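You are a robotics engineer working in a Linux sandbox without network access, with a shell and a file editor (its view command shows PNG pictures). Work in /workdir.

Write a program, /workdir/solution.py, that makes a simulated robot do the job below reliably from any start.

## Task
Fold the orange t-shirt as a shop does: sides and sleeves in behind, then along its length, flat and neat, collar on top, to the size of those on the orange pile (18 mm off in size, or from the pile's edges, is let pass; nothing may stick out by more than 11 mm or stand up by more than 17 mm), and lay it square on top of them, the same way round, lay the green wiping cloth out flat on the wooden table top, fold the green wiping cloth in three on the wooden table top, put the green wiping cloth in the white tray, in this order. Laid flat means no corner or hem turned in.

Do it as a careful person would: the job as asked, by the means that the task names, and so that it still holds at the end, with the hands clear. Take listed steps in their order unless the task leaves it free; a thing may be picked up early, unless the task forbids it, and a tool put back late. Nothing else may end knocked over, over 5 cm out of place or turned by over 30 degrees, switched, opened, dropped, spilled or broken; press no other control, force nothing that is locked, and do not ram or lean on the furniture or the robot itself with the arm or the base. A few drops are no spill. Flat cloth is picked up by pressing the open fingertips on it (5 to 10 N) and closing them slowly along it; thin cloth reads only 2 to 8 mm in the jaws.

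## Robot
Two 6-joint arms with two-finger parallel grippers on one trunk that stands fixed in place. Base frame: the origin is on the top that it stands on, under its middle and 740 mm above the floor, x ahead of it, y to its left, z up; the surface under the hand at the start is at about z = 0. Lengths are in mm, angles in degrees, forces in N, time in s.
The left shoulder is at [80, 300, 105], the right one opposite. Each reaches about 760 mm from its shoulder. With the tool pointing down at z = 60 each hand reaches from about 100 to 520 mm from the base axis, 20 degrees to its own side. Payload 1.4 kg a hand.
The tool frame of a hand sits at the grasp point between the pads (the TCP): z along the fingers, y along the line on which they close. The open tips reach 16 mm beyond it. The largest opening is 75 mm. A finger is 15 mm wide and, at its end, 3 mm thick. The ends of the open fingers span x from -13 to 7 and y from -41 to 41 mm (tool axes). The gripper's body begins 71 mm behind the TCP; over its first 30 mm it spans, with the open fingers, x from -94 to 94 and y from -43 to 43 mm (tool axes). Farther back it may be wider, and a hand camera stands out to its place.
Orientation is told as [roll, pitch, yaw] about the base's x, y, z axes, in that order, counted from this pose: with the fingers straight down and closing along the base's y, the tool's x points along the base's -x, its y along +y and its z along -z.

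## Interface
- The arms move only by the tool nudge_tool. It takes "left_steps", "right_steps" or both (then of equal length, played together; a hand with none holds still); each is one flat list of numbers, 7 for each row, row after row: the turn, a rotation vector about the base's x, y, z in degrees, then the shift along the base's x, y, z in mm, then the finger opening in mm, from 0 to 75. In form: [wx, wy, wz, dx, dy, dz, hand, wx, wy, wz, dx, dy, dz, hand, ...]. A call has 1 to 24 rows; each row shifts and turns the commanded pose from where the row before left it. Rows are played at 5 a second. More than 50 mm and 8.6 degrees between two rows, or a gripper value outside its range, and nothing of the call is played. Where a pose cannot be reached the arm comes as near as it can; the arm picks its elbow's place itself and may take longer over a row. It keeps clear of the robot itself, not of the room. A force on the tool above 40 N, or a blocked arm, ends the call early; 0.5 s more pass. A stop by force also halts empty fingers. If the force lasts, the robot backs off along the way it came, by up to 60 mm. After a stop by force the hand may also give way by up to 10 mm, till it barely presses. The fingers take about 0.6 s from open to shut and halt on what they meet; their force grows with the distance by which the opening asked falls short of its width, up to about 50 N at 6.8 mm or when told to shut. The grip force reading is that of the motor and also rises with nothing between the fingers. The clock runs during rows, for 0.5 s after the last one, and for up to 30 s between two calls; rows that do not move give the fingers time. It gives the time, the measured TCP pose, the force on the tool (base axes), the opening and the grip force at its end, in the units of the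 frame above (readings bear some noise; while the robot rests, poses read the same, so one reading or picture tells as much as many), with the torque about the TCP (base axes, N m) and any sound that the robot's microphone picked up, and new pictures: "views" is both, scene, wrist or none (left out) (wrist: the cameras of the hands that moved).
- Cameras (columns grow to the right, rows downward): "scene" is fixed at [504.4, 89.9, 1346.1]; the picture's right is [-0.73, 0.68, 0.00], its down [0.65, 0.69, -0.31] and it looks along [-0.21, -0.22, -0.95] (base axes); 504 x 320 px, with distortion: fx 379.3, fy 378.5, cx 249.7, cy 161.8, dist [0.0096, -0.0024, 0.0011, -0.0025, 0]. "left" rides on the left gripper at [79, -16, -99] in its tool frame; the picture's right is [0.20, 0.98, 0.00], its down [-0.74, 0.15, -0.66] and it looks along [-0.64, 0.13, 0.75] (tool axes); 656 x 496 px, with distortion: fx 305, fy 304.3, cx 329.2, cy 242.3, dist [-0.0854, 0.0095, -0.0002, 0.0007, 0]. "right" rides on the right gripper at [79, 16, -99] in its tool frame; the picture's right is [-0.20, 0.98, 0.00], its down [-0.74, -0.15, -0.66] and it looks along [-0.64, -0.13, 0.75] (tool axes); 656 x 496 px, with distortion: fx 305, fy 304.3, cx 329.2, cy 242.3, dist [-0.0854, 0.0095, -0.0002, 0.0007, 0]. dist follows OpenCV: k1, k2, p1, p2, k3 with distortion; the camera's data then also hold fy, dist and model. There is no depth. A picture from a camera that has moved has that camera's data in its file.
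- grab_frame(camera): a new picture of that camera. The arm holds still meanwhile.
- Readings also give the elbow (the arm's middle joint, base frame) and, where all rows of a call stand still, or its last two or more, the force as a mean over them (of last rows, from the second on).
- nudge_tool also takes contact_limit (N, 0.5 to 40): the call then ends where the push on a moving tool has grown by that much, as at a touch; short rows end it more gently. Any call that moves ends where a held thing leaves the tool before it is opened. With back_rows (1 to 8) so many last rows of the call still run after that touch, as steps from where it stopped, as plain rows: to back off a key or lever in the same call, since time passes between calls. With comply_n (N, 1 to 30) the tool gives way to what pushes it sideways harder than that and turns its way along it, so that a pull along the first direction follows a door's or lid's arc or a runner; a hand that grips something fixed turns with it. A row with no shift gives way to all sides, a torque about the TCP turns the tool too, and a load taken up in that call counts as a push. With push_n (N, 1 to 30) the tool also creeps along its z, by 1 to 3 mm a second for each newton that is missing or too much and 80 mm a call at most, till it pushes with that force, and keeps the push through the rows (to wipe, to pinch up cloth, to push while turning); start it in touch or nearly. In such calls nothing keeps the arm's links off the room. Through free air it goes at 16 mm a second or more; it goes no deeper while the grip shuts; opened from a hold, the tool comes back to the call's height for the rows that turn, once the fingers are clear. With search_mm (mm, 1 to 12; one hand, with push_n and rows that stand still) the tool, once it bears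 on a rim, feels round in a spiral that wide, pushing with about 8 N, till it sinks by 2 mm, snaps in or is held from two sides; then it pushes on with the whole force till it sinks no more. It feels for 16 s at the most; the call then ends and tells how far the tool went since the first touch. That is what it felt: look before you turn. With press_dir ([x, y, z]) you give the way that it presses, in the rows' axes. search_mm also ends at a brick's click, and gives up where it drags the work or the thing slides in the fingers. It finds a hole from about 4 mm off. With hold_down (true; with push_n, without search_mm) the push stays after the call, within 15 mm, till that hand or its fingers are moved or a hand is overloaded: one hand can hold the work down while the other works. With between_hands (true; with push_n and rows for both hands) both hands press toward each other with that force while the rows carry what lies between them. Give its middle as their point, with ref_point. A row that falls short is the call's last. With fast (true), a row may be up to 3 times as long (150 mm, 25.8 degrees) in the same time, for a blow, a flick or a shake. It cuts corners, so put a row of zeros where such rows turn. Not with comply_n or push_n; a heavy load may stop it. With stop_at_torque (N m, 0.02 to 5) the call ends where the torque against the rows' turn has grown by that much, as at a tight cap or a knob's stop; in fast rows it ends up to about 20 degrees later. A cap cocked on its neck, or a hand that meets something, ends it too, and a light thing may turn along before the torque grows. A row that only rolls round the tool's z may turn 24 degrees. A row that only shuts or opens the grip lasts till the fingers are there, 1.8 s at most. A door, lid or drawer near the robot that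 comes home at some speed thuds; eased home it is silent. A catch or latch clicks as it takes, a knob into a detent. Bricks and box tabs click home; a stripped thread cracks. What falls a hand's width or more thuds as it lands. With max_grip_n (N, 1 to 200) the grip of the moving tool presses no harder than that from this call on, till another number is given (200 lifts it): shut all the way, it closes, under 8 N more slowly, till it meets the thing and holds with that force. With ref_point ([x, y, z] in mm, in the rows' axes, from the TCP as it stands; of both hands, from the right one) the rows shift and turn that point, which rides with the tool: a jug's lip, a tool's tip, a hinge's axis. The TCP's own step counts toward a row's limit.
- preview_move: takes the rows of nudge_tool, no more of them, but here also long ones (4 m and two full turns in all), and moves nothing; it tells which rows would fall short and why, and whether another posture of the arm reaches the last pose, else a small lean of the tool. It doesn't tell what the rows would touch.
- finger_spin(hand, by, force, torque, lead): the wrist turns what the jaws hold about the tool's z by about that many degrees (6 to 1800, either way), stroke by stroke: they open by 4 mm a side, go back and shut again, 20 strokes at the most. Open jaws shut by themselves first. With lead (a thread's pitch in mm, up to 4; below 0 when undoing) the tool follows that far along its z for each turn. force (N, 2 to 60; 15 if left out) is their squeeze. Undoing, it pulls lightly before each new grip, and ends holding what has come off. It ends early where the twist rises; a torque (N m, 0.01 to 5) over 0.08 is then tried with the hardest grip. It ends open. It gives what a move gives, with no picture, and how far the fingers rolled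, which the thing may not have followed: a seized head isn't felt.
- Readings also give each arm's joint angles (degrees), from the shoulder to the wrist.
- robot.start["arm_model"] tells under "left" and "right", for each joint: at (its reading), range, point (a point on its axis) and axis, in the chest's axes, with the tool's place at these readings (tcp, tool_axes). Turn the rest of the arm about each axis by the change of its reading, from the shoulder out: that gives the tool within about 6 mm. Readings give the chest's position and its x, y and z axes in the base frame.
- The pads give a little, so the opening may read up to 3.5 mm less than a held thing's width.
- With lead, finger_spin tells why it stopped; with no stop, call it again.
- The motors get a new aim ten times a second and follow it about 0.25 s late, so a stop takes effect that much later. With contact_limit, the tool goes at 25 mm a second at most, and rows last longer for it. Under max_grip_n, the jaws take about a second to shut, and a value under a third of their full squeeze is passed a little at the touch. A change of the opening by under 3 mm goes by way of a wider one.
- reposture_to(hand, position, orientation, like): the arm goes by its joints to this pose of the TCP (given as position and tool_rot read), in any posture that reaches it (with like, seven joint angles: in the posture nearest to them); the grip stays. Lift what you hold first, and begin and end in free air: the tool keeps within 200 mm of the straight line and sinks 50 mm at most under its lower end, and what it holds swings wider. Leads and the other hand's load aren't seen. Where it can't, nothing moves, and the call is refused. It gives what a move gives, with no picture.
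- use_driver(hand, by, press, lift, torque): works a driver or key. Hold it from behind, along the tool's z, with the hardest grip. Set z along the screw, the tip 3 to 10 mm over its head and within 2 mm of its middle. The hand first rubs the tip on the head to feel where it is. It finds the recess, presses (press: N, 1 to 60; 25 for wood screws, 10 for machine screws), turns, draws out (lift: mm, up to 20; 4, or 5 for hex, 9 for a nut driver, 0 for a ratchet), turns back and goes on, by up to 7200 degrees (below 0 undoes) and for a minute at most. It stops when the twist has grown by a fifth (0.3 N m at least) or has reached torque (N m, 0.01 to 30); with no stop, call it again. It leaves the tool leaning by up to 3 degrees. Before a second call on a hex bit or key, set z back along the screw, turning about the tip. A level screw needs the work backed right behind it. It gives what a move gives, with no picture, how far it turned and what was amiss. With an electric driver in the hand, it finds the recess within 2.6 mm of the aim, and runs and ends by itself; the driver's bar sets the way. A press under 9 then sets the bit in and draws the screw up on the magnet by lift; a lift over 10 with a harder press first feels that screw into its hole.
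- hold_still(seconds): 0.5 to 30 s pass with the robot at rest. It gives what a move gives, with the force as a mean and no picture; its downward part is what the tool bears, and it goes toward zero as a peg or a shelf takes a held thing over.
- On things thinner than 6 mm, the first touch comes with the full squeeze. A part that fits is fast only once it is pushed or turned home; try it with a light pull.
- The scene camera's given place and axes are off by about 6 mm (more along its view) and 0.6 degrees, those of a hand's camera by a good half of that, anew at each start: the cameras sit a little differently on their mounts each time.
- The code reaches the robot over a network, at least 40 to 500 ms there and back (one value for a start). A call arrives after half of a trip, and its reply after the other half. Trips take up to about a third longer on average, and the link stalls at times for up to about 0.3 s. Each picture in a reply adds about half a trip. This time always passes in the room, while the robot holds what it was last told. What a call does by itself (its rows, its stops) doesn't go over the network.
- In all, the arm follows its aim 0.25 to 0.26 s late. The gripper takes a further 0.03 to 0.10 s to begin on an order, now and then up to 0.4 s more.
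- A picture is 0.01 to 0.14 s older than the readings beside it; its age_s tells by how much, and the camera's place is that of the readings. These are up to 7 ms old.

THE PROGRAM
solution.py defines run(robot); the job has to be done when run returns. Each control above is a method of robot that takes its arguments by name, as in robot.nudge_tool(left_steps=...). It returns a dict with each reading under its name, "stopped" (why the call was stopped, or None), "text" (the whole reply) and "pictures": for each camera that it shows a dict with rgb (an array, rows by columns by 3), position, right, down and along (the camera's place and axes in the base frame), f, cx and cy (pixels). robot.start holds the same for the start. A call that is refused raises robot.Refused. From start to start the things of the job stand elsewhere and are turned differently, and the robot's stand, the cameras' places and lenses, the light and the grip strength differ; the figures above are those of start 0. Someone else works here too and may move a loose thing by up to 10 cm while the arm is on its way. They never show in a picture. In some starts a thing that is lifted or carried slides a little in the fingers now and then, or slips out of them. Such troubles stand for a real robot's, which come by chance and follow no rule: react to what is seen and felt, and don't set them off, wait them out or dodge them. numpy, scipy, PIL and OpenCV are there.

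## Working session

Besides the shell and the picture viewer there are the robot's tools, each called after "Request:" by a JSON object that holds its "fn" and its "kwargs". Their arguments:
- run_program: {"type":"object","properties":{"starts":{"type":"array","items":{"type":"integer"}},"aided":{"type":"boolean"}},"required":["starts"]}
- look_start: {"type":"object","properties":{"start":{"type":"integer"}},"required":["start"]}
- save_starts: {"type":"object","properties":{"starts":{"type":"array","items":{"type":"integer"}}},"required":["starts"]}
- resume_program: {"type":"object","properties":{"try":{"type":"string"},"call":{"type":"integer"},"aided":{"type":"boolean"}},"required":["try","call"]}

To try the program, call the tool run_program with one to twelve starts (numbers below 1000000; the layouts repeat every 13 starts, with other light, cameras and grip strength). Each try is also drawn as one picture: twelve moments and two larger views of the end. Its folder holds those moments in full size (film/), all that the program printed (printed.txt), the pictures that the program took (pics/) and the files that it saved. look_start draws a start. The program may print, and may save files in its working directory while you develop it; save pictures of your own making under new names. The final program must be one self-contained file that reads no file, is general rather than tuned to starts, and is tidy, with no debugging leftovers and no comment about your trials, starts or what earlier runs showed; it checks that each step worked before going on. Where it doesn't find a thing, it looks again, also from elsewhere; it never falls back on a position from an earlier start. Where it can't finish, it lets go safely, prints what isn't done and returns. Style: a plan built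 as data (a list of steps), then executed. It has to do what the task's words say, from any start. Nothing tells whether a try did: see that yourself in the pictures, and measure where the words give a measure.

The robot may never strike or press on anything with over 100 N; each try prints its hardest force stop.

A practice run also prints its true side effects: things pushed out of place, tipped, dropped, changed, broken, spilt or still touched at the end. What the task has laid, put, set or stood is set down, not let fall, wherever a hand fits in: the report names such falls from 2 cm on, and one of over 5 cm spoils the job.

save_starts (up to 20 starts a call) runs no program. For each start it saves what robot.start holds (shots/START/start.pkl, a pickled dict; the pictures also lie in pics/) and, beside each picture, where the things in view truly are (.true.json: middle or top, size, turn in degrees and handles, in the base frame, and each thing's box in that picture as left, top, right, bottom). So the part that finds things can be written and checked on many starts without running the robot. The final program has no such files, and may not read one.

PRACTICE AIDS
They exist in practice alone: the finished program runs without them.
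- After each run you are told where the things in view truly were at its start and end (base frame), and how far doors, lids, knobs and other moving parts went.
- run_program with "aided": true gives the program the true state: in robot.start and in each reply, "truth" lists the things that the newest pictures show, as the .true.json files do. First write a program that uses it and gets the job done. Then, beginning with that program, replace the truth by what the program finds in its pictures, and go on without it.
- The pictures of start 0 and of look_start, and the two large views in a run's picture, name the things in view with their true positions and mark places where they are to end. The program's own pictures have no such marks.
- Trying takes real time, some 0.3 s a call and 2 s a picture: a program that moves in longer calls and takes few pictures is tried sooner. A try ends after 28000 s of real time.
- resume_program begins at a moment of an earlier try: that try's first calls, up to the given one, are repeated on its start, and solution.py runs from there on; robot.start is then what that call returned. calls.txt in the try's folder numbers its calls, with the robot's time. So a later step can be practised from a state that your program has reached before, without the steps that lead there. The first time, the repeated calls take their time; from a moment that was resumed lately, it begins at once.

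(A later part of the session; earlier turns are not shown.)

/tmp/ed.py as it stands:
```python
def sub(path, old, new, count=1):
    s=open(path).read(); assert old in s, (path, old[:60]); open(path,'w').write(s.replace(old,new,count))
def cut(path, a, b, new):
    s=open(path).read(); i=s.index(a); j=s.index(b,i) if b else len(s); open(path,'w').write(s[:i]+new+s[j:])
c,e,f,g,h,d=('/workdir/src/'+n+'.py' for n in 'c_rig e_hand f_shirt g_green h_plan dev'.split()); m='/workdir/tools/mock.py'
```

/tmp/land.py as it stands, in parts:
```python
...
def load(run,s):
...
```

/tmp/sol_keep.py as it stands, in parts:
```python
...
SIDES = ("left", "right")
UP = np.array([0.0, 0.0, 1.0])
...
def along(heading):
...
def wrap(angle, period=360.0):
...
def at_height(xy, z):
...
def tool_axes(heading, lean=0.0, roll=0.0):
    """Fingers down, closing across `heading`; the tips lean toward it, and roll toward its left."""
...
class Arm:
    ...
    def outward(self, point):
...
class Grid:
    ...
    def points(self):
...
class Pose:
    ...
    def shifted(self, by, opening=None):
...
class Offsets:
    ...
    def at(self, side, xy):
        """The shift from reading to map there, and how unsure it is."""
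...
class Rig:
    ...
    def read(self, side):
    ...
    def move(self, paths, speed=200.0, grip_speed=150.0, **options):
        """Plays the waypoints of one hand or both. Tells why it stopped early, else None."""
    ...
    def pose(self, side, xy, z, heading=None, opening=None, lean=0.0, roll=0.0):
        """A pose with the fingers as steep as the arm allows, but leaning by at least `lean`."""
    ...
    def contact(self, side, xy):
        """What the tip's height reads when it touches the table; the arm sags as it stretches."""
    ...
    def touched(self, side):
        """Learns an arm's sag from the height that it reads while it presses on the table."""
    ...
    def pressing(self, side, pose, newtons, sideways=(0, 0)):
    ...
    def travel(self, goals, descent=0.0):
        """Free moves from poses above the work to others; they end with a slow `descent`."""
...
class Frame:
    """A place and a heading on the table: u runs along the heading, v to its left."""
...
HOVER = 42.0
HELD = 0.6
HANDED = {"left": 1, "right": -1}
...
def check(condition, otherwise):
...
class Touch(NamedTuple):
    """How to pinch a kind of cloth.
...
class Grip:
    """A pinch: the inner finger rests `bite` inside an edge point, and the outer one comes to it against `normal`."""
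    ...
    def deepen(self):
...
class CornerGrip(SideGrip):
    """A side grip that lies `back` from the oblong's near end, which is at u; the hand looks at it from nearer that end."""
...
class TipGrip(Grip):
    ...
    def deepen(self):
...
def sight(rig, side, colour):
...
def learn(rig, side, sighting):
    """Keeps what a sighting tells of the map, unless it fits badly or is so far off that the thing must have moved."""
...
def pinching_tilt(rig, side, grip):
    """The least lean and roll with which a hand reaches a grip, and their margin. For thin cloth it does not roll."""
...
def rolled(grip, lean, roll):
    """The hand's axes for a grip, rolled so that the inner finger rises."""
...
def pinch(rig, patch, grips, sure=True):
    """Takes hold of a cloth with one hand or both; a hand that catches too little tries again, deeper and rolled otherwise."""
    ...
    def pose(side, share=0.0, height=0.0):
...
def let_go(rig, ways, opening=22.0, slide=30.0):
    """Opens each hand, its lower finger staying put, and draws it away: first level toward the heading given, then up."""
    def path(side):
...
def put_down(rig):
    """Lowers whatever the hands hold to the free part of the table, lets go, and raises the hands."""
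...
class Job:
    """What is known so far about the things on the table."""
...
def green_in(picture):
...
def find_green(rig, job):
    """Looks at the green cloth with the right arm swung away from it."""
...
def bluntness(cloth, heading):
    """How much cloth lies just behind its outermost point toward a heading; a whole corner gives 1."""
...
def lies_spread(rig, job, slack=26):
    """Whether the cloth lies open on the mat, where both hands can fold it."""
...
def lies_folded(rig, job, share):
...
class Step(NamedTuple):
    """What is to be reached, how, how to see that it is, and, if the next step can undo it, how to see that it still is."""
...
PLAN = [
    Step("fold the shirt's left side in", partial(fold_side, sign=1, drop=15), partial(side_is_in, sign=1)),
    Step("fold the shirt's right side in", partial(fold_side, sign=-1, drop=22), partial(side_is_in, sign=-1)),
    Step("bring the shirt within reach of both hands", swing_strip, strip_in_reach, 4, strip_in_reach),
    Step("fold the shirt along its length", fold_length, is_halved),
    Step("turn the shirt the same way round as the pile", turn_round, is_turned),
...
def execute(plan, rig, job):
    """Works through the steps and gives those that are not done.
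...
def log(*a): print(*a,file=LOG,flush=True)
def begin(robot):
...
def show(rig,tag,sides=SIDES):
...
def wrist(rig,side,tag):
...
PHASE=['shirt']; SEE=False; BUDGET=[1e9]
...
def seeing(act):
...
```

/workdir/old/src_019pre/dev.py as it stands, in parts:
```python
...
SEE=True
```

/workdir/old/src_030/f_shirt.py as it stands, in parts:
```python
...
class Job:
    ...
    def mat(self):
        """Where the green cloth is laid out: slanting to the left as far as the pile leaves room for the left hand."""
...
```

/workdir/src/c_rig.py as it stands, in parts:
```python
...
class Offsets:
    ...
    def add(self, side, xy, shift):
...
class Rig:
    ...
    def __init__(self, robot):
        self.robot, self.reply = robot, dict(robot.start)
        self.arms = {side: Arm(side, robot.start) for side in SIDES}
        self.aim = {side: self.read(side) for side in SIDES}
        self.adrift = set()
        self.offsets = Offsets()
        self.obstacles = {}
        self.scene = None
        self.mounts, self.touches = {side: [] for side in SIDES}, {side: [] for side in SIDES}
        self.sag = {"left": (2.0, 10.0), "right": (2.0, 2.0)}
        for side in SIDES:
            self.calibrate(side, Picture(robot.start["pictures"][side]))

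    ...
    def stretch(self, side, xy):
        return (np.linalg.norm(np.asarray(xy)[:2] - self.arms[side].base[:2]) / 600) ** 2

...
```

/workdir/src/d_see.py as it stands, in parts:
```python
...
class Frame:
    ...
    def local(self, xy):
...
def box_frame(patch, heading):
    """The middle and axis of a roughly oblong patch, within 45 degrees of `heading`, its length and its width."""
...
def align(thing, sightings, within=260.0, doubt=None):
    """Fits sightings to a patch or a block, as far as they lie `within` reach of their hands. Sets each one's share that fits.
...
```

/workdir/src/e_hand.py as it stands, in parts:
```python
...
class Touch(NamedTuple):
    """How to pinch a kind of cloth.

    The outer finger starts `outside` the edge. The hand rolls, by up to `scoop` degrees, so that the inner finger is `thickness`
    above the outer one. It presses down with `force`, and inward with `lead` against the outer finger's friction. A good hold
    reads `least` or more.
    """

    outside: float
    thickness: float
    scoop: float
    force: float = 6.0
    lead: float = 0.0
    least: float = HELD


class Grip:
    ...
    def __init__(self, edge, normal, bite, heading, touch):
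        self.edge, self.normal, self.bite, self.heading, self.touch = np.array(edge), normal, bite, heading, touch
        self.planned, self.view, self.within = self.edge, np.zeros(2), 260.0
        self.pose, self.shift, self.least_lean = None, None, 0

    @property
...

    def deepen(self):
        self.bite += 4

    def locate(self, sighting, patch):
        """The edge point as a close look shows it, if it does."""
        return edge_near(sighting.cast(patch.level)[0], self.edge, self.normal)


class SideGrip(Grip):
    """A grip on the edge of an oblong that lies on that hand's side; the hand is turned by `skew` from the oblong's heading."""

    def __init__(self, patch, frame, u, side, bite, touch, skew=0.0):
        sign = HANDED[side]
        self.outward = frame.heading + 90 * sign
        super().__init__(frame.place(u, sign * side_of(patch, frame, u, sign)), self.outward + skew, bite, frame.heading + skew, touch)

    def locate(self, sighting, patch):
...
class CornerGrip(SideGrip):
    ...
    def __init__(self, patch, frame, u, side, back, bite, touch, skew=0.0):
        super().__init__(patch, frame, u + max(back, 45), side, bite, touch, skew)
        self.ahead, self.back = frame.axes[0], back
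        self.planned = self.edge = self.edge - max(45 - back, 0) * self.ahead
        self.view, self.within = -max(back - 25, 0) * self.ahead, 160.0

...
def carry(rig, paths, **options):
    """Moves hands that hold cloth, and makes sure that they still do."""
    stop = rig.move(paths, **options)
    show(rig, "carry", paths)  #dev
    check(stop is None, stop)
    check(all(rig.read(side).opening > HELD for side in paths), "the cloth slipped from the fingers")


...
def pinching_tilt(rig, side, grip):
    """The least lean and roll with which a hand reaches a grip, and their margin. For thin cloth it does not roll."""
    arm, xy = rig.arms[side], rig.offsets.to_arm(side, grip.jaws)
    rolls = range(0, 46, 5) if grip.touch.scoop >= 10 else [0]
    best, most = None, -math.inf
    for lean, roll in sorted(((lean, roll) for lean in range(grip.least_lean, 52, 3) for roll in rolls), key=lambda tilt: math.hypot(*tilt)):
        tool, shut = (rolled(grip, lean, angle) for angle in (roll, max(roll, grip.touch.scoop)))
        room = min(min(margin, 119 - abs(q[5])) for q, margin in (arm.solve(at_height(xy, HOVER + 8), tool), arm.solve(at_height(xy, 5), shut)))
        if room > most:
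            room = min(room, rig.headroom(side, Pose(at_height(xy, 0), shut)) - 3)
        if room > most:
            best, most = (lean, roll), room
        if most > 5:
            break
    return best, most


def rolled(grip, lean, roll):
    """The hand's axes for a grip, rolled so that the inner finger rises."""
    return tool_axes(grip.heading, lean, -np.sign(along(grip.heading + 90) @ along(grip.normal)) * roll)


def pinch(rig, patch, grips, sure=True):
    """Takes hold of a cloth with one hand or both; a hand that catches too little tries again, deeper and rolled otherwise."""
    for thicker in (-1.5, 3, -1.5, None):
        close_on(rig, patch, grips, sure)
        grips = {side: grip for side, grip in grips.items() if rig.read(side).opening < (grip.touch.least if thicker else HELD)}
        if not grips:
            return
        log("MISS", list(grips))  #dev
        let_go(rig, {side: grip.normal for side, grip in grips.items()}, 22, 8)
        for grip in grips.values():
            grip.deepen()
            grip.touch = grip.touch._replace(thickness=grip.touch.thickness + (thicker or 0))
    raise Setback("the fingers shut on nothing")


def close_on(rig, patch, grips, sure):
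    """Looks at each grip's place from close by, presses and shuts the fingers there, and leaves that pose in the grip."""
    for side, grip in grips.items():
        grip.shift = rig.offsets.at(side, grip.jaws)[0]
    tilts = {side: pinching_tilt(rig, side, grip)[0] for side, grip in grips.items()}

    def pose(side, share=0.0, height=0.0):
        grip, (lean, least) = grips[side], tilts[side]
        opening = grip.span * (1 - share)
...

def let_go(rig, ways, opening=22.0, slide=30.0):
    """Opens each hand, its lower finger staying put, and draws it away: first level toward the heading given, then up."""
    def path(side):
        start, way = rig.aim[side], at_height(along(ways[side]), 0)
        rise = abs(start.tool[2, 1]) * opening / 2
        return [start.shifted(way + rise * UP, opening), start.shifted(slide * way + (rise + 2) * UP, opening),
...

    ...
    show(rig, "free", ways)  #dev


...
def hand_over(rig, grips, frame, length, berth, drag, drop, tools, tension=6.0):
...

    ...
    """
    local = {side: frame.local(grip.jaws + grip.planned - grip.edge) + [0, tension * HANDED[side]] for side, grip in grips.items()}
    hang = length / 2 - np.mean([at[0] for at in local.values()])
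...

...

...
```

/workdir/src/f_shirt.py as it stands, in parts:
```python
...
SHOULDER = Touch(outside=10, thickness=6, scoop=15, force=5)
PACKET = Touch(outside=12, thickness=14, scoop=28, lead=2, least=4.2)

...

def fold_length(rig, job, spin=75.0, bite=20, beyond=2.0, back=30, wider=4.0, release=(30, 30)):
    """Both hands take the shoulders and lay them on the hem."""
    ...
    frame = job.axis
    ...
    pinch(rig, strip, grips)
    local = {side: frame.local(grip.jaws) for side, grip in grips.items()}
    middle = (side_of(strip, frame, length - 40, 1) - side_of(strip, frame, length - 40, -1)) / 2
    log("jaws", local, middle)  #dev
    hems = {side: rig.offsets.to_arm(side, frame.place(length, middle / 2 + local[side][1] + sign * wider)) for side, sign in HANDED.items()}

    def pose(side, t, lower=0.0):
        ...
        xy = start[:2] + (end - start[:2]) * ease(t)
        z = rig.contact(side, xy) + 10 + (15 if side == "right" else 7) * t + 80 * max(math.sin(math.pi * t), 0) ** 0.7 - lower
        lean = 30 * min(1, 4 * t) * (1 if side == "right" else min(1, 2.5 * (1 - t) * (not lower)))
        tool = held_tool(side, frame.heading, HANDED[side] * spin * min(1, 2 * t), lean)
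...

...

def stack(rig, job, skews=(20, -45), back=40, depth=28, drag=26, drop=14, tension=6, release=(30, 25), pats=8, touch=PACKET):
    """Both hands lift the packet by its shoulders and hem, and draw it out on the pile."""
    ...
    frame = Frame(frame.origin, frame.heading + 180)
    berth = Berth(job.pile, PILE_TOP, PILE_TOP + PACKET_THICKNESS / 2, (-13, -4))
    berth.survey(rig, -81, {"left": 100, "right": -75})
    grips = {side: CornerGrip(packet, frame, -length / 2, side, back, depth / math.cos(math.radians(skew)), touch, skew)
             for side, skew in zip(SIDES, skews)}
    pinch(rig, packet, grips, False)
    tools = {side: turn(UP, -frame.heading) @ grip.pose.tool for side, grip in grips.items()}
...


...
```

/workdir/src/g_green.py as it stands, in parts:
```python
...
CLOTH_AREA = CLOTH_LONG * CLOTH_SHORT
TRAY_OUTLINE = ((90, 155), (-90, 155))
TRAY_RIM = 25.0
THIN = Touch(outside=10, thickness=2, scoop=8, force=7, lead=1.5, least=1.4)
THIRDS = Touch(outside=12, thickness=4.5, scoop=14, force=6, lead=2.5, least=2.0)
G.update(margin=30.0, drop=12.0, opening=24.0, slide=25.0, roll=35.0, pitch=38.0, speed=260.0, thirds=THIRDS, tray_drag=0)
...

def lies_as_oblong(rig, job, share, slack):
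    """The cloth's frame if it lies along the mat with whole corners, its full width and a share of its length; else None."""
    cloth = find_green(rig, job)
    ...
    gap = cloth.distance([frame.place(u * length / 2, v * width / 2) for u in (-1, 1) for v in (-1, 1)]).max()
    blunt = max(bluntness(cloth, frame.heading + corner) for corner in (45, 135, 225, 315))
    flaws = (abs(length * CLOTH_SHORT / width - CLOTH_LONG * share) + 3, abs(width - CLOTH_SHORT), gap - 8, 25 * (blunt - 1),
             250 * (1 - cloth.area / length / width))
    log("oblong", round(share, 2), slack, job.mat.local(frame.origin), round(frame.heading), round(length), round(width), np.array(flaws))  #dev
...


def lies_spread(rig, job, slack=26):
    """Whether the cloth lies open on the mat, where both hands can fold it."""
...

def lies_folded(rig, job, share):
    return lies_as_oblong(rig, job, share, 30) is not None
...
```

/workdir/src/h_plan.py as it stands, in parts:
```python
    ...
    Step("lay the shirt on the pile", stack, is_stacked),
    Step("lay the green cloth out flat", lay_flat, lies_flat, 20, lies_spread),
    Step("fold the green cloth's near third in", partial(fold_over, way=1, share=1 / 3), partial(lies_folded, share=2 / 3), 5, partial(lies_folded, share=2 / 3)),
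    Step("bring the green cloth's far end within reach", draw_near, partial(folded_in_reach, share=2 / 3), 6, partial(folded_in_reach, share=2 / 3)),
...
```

```bash
cd /workdir; cp -r src old/src_031; cat > /tmp/p1.py <<'E'
exec(open('/tmp/ed.py').read())
# ---- grips carry their own poses
sub(e,'''        self.planned, self.view, self.within = self.edge, np.zeros(2), 260.0
        self.pose, self.shift, self.least_lean = None, None, 0
''','''        self.view, self.within, self.least_lean = np.zeros(2), 260.0, 0
        self.pose, self.shift, self.tilt = None, None, None
''')
sub(e,'''    def deepen(self):
        self.bite += 4

    def locate''','''    def deepen(self):
        self.bite = min(self.bite + self.touch.deeper, 66)

    def axes(self, lean, roll):
        """The hand's axes, rolled so that the inner finger rises."""
        return tool_axes(self.heading, lean, -np.sign(along(self.heading + 90) @ along(self.normal)) * roll)

    def posed(self, rig, side, share=0.0, height=0.0):
        """The pose with the fingers shut by a share of their span, and the lower one at a height above the table."""
        opening, (lean, least) = self.span * (1 - share), self.tilt
        roll = np.clip(math.degrees(math.asin(np.clip(self.touch.thickness / max(opening, 1), -1, 1))), -self.touch.scoop, self.touch.scoop)
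        tool = self.axes(lean, max(roll, least) if least else roll)
        xy = self.jaws - self.shift + opening / 2 * np.linalg.norm(tool[:2, 1]) * along(self.normal)
        return Pose(at_height(xy, rig.contact(side, xy) + height + abs(tool[2, 1]) * opening / 2), tool, opening)

    def locate''')
sub(e,'''    reads `least` or more.
''','''    reads `least` or more; after a poor one, the hand bites `deeper`.
''')
sub(e,'''    least: float = HELD
''','''    least: float = HELD
    deeper: float = 4.0
''')
sub(e,"self.planned = self.edge = self.edge - max","self.edge = self.edge - max")
sub(e,"(rolled(grip, lean, angle) for","(grip.axes(lean, angle) for")
cut(e,"def rolled(grip","def pinch(","")
cut(e,"def close_on(","def let_go(",'''def home_in(rig, patch, grips, sure):
    """Brings each hand over its grip's place, and corrects that by a look from close by."""
    for side, grip in grips.items():
        grip.shift, grip.tilt = rig.offsets.at(side, grip.jaws)[0], pinching_tilt(rig, side, grip)[0]
    stop = rig.travel({side: grip.posed(rig, side, 0, HOVER).shifted(at_height(grip.view, 0)) for side, grip in grips.items()}, 36)
    show(rig, "above", grips)  #dev
    check(stop is None, stop)
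    for side, grip in grips.items():
        sighting = sight(rig, side, patch.colour)
        align(patch, [sighting], grip.within)
        if sure:
            learn(rig, side, sighting)
        edge = grip.locate(sighting, patch)
        log("edge", side, type(grip).__name__, grip.edge, edge, "bite", grip.bite, "head", round(grip.heading), "tilt", grip.tilt, "normal", round(grip.normal), "fit", round(sighting.fit, 2), sighting.error)  #dev
        check(edge is not None or sighting.fit > 0.6, "the cloth is not where it was seen")
        grip.edge, grip.shift = grip.edge if edge is None else edge, sighting.shift


def come_down(rig, grips, share):
    """Lowers the hands till they nearly touch. Gives how far each one's reading lags sideways behind its aim."""
    rig.move({side: [grip.posed(rig, side, share, 28), grip.posed(rig, side, share, 14)] for side, grip in grips.items()})
    return {side: np.clip(rig.read(side).tip - rig.aim[side].tip, -12, 12) * [1, 1, 0] for side in grips}


def close_on(rig, patch, grips, sure):
    """Presses and shuts the fingers at each grip's place, and leaves that pose in the grip. After a stop it goes on more gently."""
    def pressed(side, share, effort):
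        grip = grips[side]
        lead = -grip.touch.lead * min(4 * share, 1) * along(grip.normal)
        return rig.pressing(side, grip.posed(rig, side, share).shifted(-lag[side]), effort * grip.touch.force, lead)

    def shutting(side, effort):
        done = np.clip(1 - rig.read(side).opening / grips[side].span, 0, 1)
        return [pressed(side, share, effort) for share in np.linspace(done, 1, math.ceil(grips[side].span * (1 - done) / 5 + 1e-6) + 1)[1:]]

    home_in(rig, patch, grips, sure)
    lag = come_down(rig, grips, 0)
    rig.move({side: [pressed(side, 0, effort) for effort in (0, 0.15, 0.45, 0.8)] for side in grips})
    show(rig, "press", grips); [wrist(rig, s, "press") for s in grips if SEE]  #dev
    for effort in (1.0, 0.8, 0.6, 0.4, 0.2):
        stop = rig.move({side: shutting(side, effort) for side in grips}, speed=400)
        show(rig, "shut", grips); [wrist(rig, s, "shut") for s in grips if SEE]  #dev
        if stop is None:
            break
    for side, grip in grips.items():
        if stop is None:
            rig.touched(side)
        grip.pose = grip.posed(rig, side, 1)
    rig.move({side: [grip.pose.shifted(8 * UP)] for side, grip in grips.items()})
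    show(rig, "held", grips)  #dev


def brush_out(rig, side, patch, grip):
    """A pinch in reverse: the inner finger holds the cloth down while the outer one, opening, pushes over what is turned in."""
    def pressed(share, effort=1.0):
        return rig.pressing(side, grip.posed(rig, side, share).shifted(-lag), effort * grip.touch.force)

    home_in(rig, patch, {side: grip}, False)
    lag = come_down(rig, {side: grip}, 1)[side]
    away = grip.posed(rig, side, 0, 8).shifted(at_height(12 * along(grip.normal), 0))
    stop = rig.move({side: [pressed(1, effort) for effort in (0, 0.15, 0.45, 0.8)]})
    show(rig, "press", [side]); [wrist(rig, side, "press") for s in [0] if SEE]  #dev
    stop = stop or rig.move({side: [pressed(share) for share in np.linspace(1, 0, 11)]})
    show(rig, "spread", [side]); [wrist(rig, side, "spread") for s in [0] if SEE]  #dev
    stop = stop or rig.move({side: [pressed(0, 0), away, away.shifted(55 * UP)]})
    show(rig, "brushed", [side]); [wrist(rig, side, "brushed") for s in [0] if SEE]  #dev
    check(stop is None, stop)


''')
sub(e,'''    check(stop is None, stop)
    check(all(rig.read(side).opening > HELD''','''    there = all(np.linalg.norm(rig.read(side).tip - path[-1].tip) < 30 for side, path in paths.items())
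    check(stop is None or there and "blocked" in stop, stop)
    check(all(rig.read(side).opening > HELD''')
sub(e,"frame.local(grip.jaws + grip.planned - grip.edge)","frame.local(grip.jaws)")
# ---- rig
sub(c,"/ 600) ** 2","/ 600) ** 3"); sub(c,'"left": (2.0, 10.0)','"left": (3.0, 10.0)')
# ---- shirt
sub(f,"PACKET = Touch(outside=12, thickness=14, scoop=28, lead=2, least=4.2)","PACKET = Touch(outside=12, thickness=13, scoop=25, lead=2, least=4.7, deeper=8)")
sub(f,"back=30, wider=4.0,","back=30, wider=(-2.0, 2.0),")
sub(f,"local[side][1] + sign * wider)) for side, sign in HANDED.items()}","local[side][1] + HANDED[side] * more)) for side, more in zip(SIDES, wider)}")
sub(f,'''        z = rig.contact(side, xy) + 10 + (15 if side == "right" else 7) * t + 80 * max(math.sin(math.pi * t), 0) ** 0.7 - lower
''','''        z = rig.contact(side, xy) + 10 + 15 * t if side == "right" else 1.5 * rig.contact(side, xy) + 6 + 7 * t
        z += 80 * max(math.sin(math.pi * t), 0) ** 0.7 - lower
''')
sub(f,"skews=(20, -45), back=40, depth=28,","skews=(20, -45), backs=(40, 32), depth=34,")
sub(f,"(-13, -4))","(-22, -4))")
sub(f,'''    grips = {side: CornerGrip(packet, frame, -length / 2, side, back, depth / math.cos(math.radians(skew)), touch, skew)
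             for side, skew in zip(SIDES, skews)}
''','''    depths = depth + np.clip(width - 210, 0, 12) * np.array([0.35, 0.7])
    grips = {side: CornerGrip(packet, frame, -length / 2, side, back, min(depth / math.cos(math.radians(skew)), 62), touch, skew)
             for side, skew, back, depth in zip(SIDES, skews, backs, depths)}
''')
# ---- green
sub(g,"THIRDS = Touch(","BRUSH = Touch(outside=36, thickness=-4, scoop=8, force=5)\nTHIRDS = Touch(")
sub(g,'''def lies_as_oblong(rig, job, share, slack):
    """The cloth's frame if it lies along the mat with whole corners, its full width and a share of its length; else None."""''','''def smooth_corner(rig, job):
    """Brushes out the corner that is turned in most."""
    cloth = find_green(rig, job)
    heading = box_frame(cloth, job.mat.heading)[0].heading
    normal = max(heading + np.array(CORNERS), key=lambda corner: bluntness(cloth, corner))
    reach, choices = cloth.points @ along(normal), []
    crease = cloth.points[reach > reach.max() - 5].mean(axis=0)
    for side, arm in rig.arms.items():
        for skew in range(-45, 46, 15):
            radial = arm.outward(crease)
            grip = Grip(crease, normal + skew, 36 / math.cos(math.radians(skew / 1.5)), radial + wrap(normal + skew + 90 - radial, 180), BRUSH)
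            grip.edge = crease + grip.bite * along(grip.normal) - 36 * along(normal)
            (lean, _), room = pinching_tilt(rig, side, grip)
            if room > 5 and np.linalg.norm(crease - arm.base[:2]) > 200:
                choices.append((abs(skew) + 0.7 * lean, side, grip))
    check(choices, "the green cloth's corner is out of reach")
    _, side, grip = min(choices, key=lambda choice: choice[0])
    brush_out(rig, side, cloth, grip)


def lies_as_oblong(rig, job, share, slack, corner_slack=0):
    """The cloth's frame if it lies along the mat with whole corners, its full width and a share of its length; else None."""''')
sub(g,"for corner in (45, 135, 225, 315))","for corner in CORNERS)")
sub(g,"TRAY_OUTLINE =","CORNERS = (45, 135, 225, 315)\nTRAY_OUTLINE =")
sub(g,"gap - 8, 25 * (blunt - 1),\n             250","gap - 8 - corner_slack,\n             25 * (blunt - 1) - corner_slack, 250")
cut(g,"def lies_spread(","def lies_folded(",'''def lies_spread(rig, job, slack=26, corner_slack=0):
    """Whether the cloth lies open on the mat, where both hands can fold it."""
    frame = lies_as_oblong(rig, job, 1, slack, corner_slack)
    return (frame is not None and abs(frame.heading - job.mat.heading) < 8 + slack
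            and np.all(np.abs(job.mat.local(frame.origin) - [-15, 15]) < np.array([26, 42]) + slack))


def lies_flat(rig, job, corner_slack=0):
    return lies_spread(rig, job, np.interp(job.smoothings, (1, 5), (12, 20)), corner_slack)


''')
sub(h,'''    Step("lay the green cloth out flat", lay_flat, lies_flat, 20, lies_spread),
''','''    Step("lay the green cloth out", lay_flat, partial(lies_flat, corner_slack=18), 20, partial(lies_spread, corner_slack=18)),
    Step("smooth the green cloth's corners out flat", smooth_corner, lies_flat, 3, lies_spread),
''')
E
python3 /tmp/p1.py; sed -n '195,201p' runs/031_start21/calls.txt | cut -c1-120; grep -n "^reg\|^block" runs/031_start21/log.txt | cut -c1-170; cat tools/mk.sh; sed -n 251,298p src/d_see.py
```

```text
195 351.4 s nudge_tool
196 352.6 s nudge_tool
197 355.7 s nudge_tool
198 356.8 s nudge_tool
199 357.9 s nudge_tool
200 360.0 s nudge_tool
201 364.6 s nudge_tool
5:reg right [353.7  23.7  50.6] pred [0. 0.] 18 [24.2 15.1 -2.3 -1.3 -1.1 -0. ] 1.0
23:reg right [ 325.9 -458.2   53.1] pred [14.   8.7] 13 [17.2 11.7 -1.   0.9 -0.7 -0.6] 0.91
48:reg left [ 187.4 -150.9   61.8] pred [17.2 11.1] 11 [34.5 31.2 -6.1 -6.3  0.  -0.3] 0.98
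50:reg right [ 235.2 -328.1   51.9] pred [20.3 14.3] 7 [23.1 15.3 -0.7  3.4  0.3 -0.4] 1.0
73:block left [532.6 229.5   0.3] gp [32.7 27.8] [15.2 19.4 -2.1  1.6 -0.7 -1.1] 0.93 [([500.0, 212.0, 31.0], 91.0), ([502.0, 220.0, 10.0], 89.0), ([240.0, 226.0, 13.0], 
74:block right [532.6 229.5   0.3] gp [25.  15.9] [23.7 19.2 -0.   2.4 -0.7 -0.2] 0.85 [([500.0, 212.0, 31.0], 91.0), ([502.0, 220.0, 10.0], 89.0), ([240.0, 226.0, 13.0],
#!/bin/bash
# mk.sh starts... : build, then mock
cd /workdir; tools/build.sh a_kin.py b_cam.py c_rig.py d_see.py e_hand.py f_shirt.py g_green.py h_plan.py dev.py ${DRV:-e17.py}
cp solution.py /tmp/sol_keep.py; sed -i -E 's/lay_flat, lies_flat, [0-9]+,/lay_flat, lies_flat, 5,/' solution.py
for s in "$@"; do timeout 280 python3 tools/mock.py $s 2>&1 | tail -5; grep -E "${PAT:-!!|SETBACK|LEFT}" /tmp/mock/log.txt | grep -v "{'lowleft': [-0-9]*}" | cut -c1-230 | head -${N:-24}; done
cp /tmp/sol_keep.py solution.py
    def close_up(self, patch, xy):
        """A patch as this sighting shows it round a point; what is out of its view stays as it was."""
        grid, camera = Grid(xy[0] + np.array([-100, 100]), xy[1] + np.array([-100, 100]), 1.5), copy.copy(self.picture)
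        camera.position, spin = self.corrected(self.error)
        camera.axes = spin @ camera.axes
        seen = grid.draw(camera, 1 - camera.hidden, patch.level, cv2.INTER_NEAREST) > 0
        mask = np.where(seen, grid.draw(camera, camera.score[patch.colour], patch.level) > 0,
                        patch.distance(grid.points()).reshape(grid.shape) < 0)
        return Patch(mask, patch.colour, patch.level, grid) if mask.sum() > 100 else None


def align(thing, sightings, within=260.0, doubt=None):
    """Fits sightings to a patch or a block, as far as they lie `within` reach of their hands. Sets each one's share that fits.

    A block's pose is fitted with them, as far as the doubt about it goes.
    """
    parts = []
    for sighting in sightings:
        points = sighting.cast(thing.level)[0]
        if len(points) >= 30:
            by_hand = sighting.spread > 0
            far = np.linalg.norm(points - sighting.pivot[:2], axis=1) * by_hand
            gate = 25 + 1.5 * sighting.spread + 0.1 * far
            outside, inside = (thing.distance(*sighting.cast(thing.level, inner=inner), thing.pose) for inner in (False, True))
            chosen = np.nonzero((far < within) & (np.abs(outside) < gate) & (inside < outside))[0]
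            if len(chosen) >= 30:
                chosen = chosen[::max(1, len(chosen) // 300)]
                parts.append((sighting, chosen, 1.5 + far[chosen] / 100 + 1.5 * (not by_hand)))
    if not parts:
        return

    def gaps(values, k):
        sighting, chosen, noise = parts[k]
        return thing.distance(*sighting.cast(thing.level, values[6 * k:6 * k + 6], chosen), values[6 * len(parts):]) / noise

    def misfit(values, reach):
        every = [gaps(values, k) for k in range(len(parts))]
        softened = [math.sqrt(40 / len(e)) * np.sign(e) * reach * np.sqrt(np.log1p((e / reach) ** 2)) for e in every]
        return np.concatenate(softened + [(values - prior) / doubt])

    values = prior = np.concatenate([part[0].error for part in parts] + [thing.pose])
    doubt = np.concatenate([part[0].doubt for part in parts] + [thing.doubt if doubt is None else doubt])
    for reach in (8.0, 3.0, 1.5):
        values = optimize.least_squares(misfit, values, x_scale=doubt, max_nfev=20, args=(reach,)).x
    for k, (sighting, _, _) in enumerate(parts):
        sighting.error, sighting.fit = values[6 * k:6 * k + 6], float(np.mean(np.abs(gaps(values, k)) < 2))
    thing.pose = values[6 * len(parts):]
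```

```bash
cd /workdir; cat > /tmp/p2.py <<'E'
exec(open('/tmp/ed.py').read())
cut(g,"        for skew in range(-45, 46, 15):","            (lean, _), room",'''        for skew in range(-30, 31, 15):
            radial = arm.outward(crease)
            grip = Grip(crease, normal + skew, 36 / math.cos(math.radians(skew)), radial + wrap(normal + skew + 90 - radial, 180), BRUSH)
''')
E
python3 /tmp/p2.py; grep -n " 3[01][0-9]\.[0-9] s" runs/031_start21/calls.txt | tr '\n' ';'
cat > src/e19.py <<'E'


def run(robot):
    global SEE
    rig=begin(robot); job=Job()
    if robot.start['clock']>0:
        PHASE[0]='green'; job.pile.pose=np.array([532.6,229.5,0.3]); job.lays=[-1]; job.smoothings=1; job.green_at=np.array([450.,-220.])
        for s,p,sh in (('right',(353.7,23.7),(24.2,15.1)),('right',(325.9,-458.2),(17.2,11.7)),('left',(187.4,-150.9),(34.5,31.2)),('right',(235.2,-328.1),(23.1,15.3))): rig.offsets.add(s,np.add(p,sh),sh)
        rig.obstacles[job.pile]=81; log('ROUND',0); BUDGET[0]=420
        plan=[PLAN[6],PLAN[7]._replace(act=seeing(PLAN[7].act))]
        try: left=execute(plan,rig,job); log('LEFT',[s.aim for s in left])
        except TimeUp: log('TIMEUP')
        return
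    left=execute(PLAN[:6],rig,job); log('LEFT',[s.aim for s in left],'wall',round(time.time()-rig.robot.t0)); put_down(rig)
E
sed -i 's/Picture(robot.start\["pictures"\]\[side\]))/Picture(robot.start["pictures"][side])) if side in robot.start["pictures"] else None/' src/c_rig.py; git diff --no-index --stat old/src_031 src | tail -1
cat > /tmp/an/tb.py <<'E'
import sys; sys.path.insert(0,'/tmp')
from land import *
for f in 'f_shirt g_green'.split(): exec(open(f'/workdir/src/{f}.py').read())
rig,d,L,P,get=load('031',21)
def brush_out(rig,side,cloth,grip): print(side,grip.edge,grip.normal,round(grip.heading),pinching_tilt(rig,side,grip))
for n in (173,189,220):
    cl=green_in(get(n)[0]); find_green=lambda r,j:cl
    class J: mat=Frame([465,-230],12)
    smooth_corner(rig,J)
E
python3 /tmp/an/tb.py; DRV=e19.py PAT='!!|SETBACK|LEFT' tools/mk.sh 2 4
```

```text
169:169 301.6 s nudge_tool;170:170 306.3 s nudge_tool;171:171 308.6 s nudge_tool;172:172 310.7 s nudge_tool;173:173 311.0 s grab_frame;174:174 314.3 s nudge_tool;175:175 314.6 s grab_frame;176:176 315.2 s grab_frame;177:177 316.6 s nudge_tool;178:178 318.2 s nudge_tool;right [613.4 -87.7] 69.46937945528973 -21 ((36, 0), np.float64(12.877418936497017))
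right [ 327.2 -139. ] 145.59617868397942 56 ((0, 0), np.float64(21.923106445468107))
right [ 612.7 -113.7] 66.17729736962079 -24 ((33, 0), np.float64(12.376528393882893))
built
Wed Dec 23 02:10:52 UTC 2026
Setback in the step 'lay the shirt on the pile': the cloth is not where it was seen
Setback in the step 'lay the shirt on the pile': the shirt is not in sight
Setback in the step 'lay the shirt on the pile': the shirt is not in sight
clock 136.89999999999998 cpu 11.134344199
SETBACK the cloth is not where it was seen
SETBACK the shirt is not in sight
SETBACK the shirt is not in sight
LEFT ['lay the shirt on the pile'] wall 8
Setback in the step 'lay the shirt on the pile': the cloth is not where it was seen
Setback in the step 'lay the shirt on the pile': the shirt is not in sight
Setback in the step 'lay the shirt on the pile': the shirt is not in sight
clock 137.1 cpu 11.398305559
SETBACK the cloth is not where it was seen
SETBACK the shirt is not in sight
SETBACK the shirt is not in sight
LEFT ['lay the shirt on the pile'] wall 9bash: git: command not found
```

```bash
cd /workdir; sed -n '/STEP lay the shirt on the pile/,$p' /tmp/mock/log.txt | cut -c1-250 | head -30; grep -n "close_on\|pinch\|planned" tools/mock.py | head
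```

```text
STEP lay the shirt on the pile call 58 t 86.6
packet [ 452.3 -182.5] -168.9 250 216 1.0
 60 survey   t=90.6 |l [458.2 221.7  73.8] err[ 0.  0. -0.] rot[-0. -0.  0.] F[-0.4 -0.1  0.3] w60.0 |r [472.3  46.8  73.7] err[ 0.  0. -0.] rot[-0.  0. -0.] F[-0.9  0.4  0. ] w60.0 
block left [566.7 133.1   4.3] gp [-1.4 -0.6] [ 3.1 -2.6 -1.6 -0.1  0.2 -0.3] 1.0 []
block right [566.7 133.1   4.3] gp [-2.4 -0.2] [ 2.7 -1.6  0.5  1.4  1.6  0.4] 1.0 []
 64 above    t=93.6 |l [ 340.9 -104.9   52. ] err[0. 0. 0.] rot[ 0. -0.  0.] F[-0.4 -0.1  0.3] w50.466469655889156 |r [ 387.8 -286.7   50.6] err[ 0.  0. -0.] rot[-0.  0.  0.] F[-0.9  0.4  0. ] w66.15492593974393 
edge left CornerGrip [347.8 -92. ] [348.6 -92.4] bite 38.466469655889156 head 31 tilt (0, 10) normal 121 fit 0.98 [ 1.1 -3.  -1.9 -3.4 -1.1 -0.5]
edge right CornerGrip [ 381.6 -306.4] [ 381.6 -305.9] bite 54.15492593974393 head -34 tilt (0, 0) normal -124 fit 0.97 [-5.2 -2.7 -1.3  1.1 -2.4  0.8]
 68 press    t=96.2 |l [347.5 -87.2   2. ] err[ 0.   0.  13.1] rot[ 0. -0.  0.] F[-0.4 -0.1  0.3] w50.466469655889156 |r [ 393.5 -289.1    2. ] err[0.  0.  3.6] rot[-0.  0.  0.] F[-0.9  0.4  0. ] w66.15492593974393 
 69 shut     t=99.7 |l [ 362.2 -110.1    2. ] err[ 0.  0. 24.] rot[ 0. -0.  0.] F[-0.4 -0.1  0.3] w4.5 |r [ 412.3 -259.3    2. ] err[ 0.   0.  12.7] rot[-0.  0.  0.] F[-0.9  0.4  0. ] w4.5 
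 70 held     t=100.6 |l [ 367.3 -122.4   11. ] err[ 0.  0. -0.] rot[ 0. -0.  0.] F[-0.4 -0.1  0.3] w4.5 |r [ 417.  -258.3   10.1] err[ 0.  0. -0.] rot[-0.  0.  0.] F[-0.9  0.4  0. ] w4.5 
MISS ['left', 'right']
 71 free     t=102.5 |l [ 360.1 -110.4   66. ] err[ 0.  0. -0.] rot[ 0. -0.  0.] F[-0.4 -0.1  0.3] w22.0 |r [ 409.2 -269.9   65.1] err[ 0.  0. -0.] rot[-0.  0.  0.] F[-0.9  0.4  0. ] w22.0 
 72 above    t=104.0 |l [ 343.5 -108.5   50.6] err[ 0.  0. -0.] rot[ 0. -0.  0.] F[-0.4 -0.1  0.3] w58.466469655889156 |r [ 389.9 -283.1   49.8] err[ 0.  0. -0.] rot[-0.  0.  0.] F[-0.9  0.4  0. ] w74.0 
edge left CornerGrip [348.6 -92.4] None bite 46.466469655889156 head 31 tilt (3, 10) normal 121 fit 0.0 [-0.5 -2.  -1.7 -2.3  0.6  0. ]
SETBACK the cloth is not where it was seen
STEP lay the shirt on the pile call 74 t 105.1
not found the shirt
not found the shirt
not found the shirt
not found the shirt
not found the shirt
not found the shirt
SETBACK the shirt is not in sight
STEP lay the shirt on the pile call 89 t 121.39999999999998
not found the shirt
not found the shirt
not found the shirt
not found the shirt
not found the shirt
```

```bash
cd /workdir; grep -n "4\.5" tools/mock.py | cut -c1-160; sed -i 's/4\.5/5.2/' tools/mock.py; DRV=e19.py PAT='!!|SETBACK|LEFT' tools/mk.sh 2 7
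```

```text
40:            s.r[d+'_position']=tcp+(s.slack() if d=='right' else 0); s.r[d+'_tool_rot']=Rotation.from_matrix(s.R[d]@FINGERS_DOWN).as_euler('xyz',degrees=True
built
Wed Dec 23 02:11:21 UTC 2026
clock 139.99999999999994 cpu 9.711221152
LEFT [] wall 8
clock 140.59999999999994 cpu 9.757370952
LEFT [] wall 8
```

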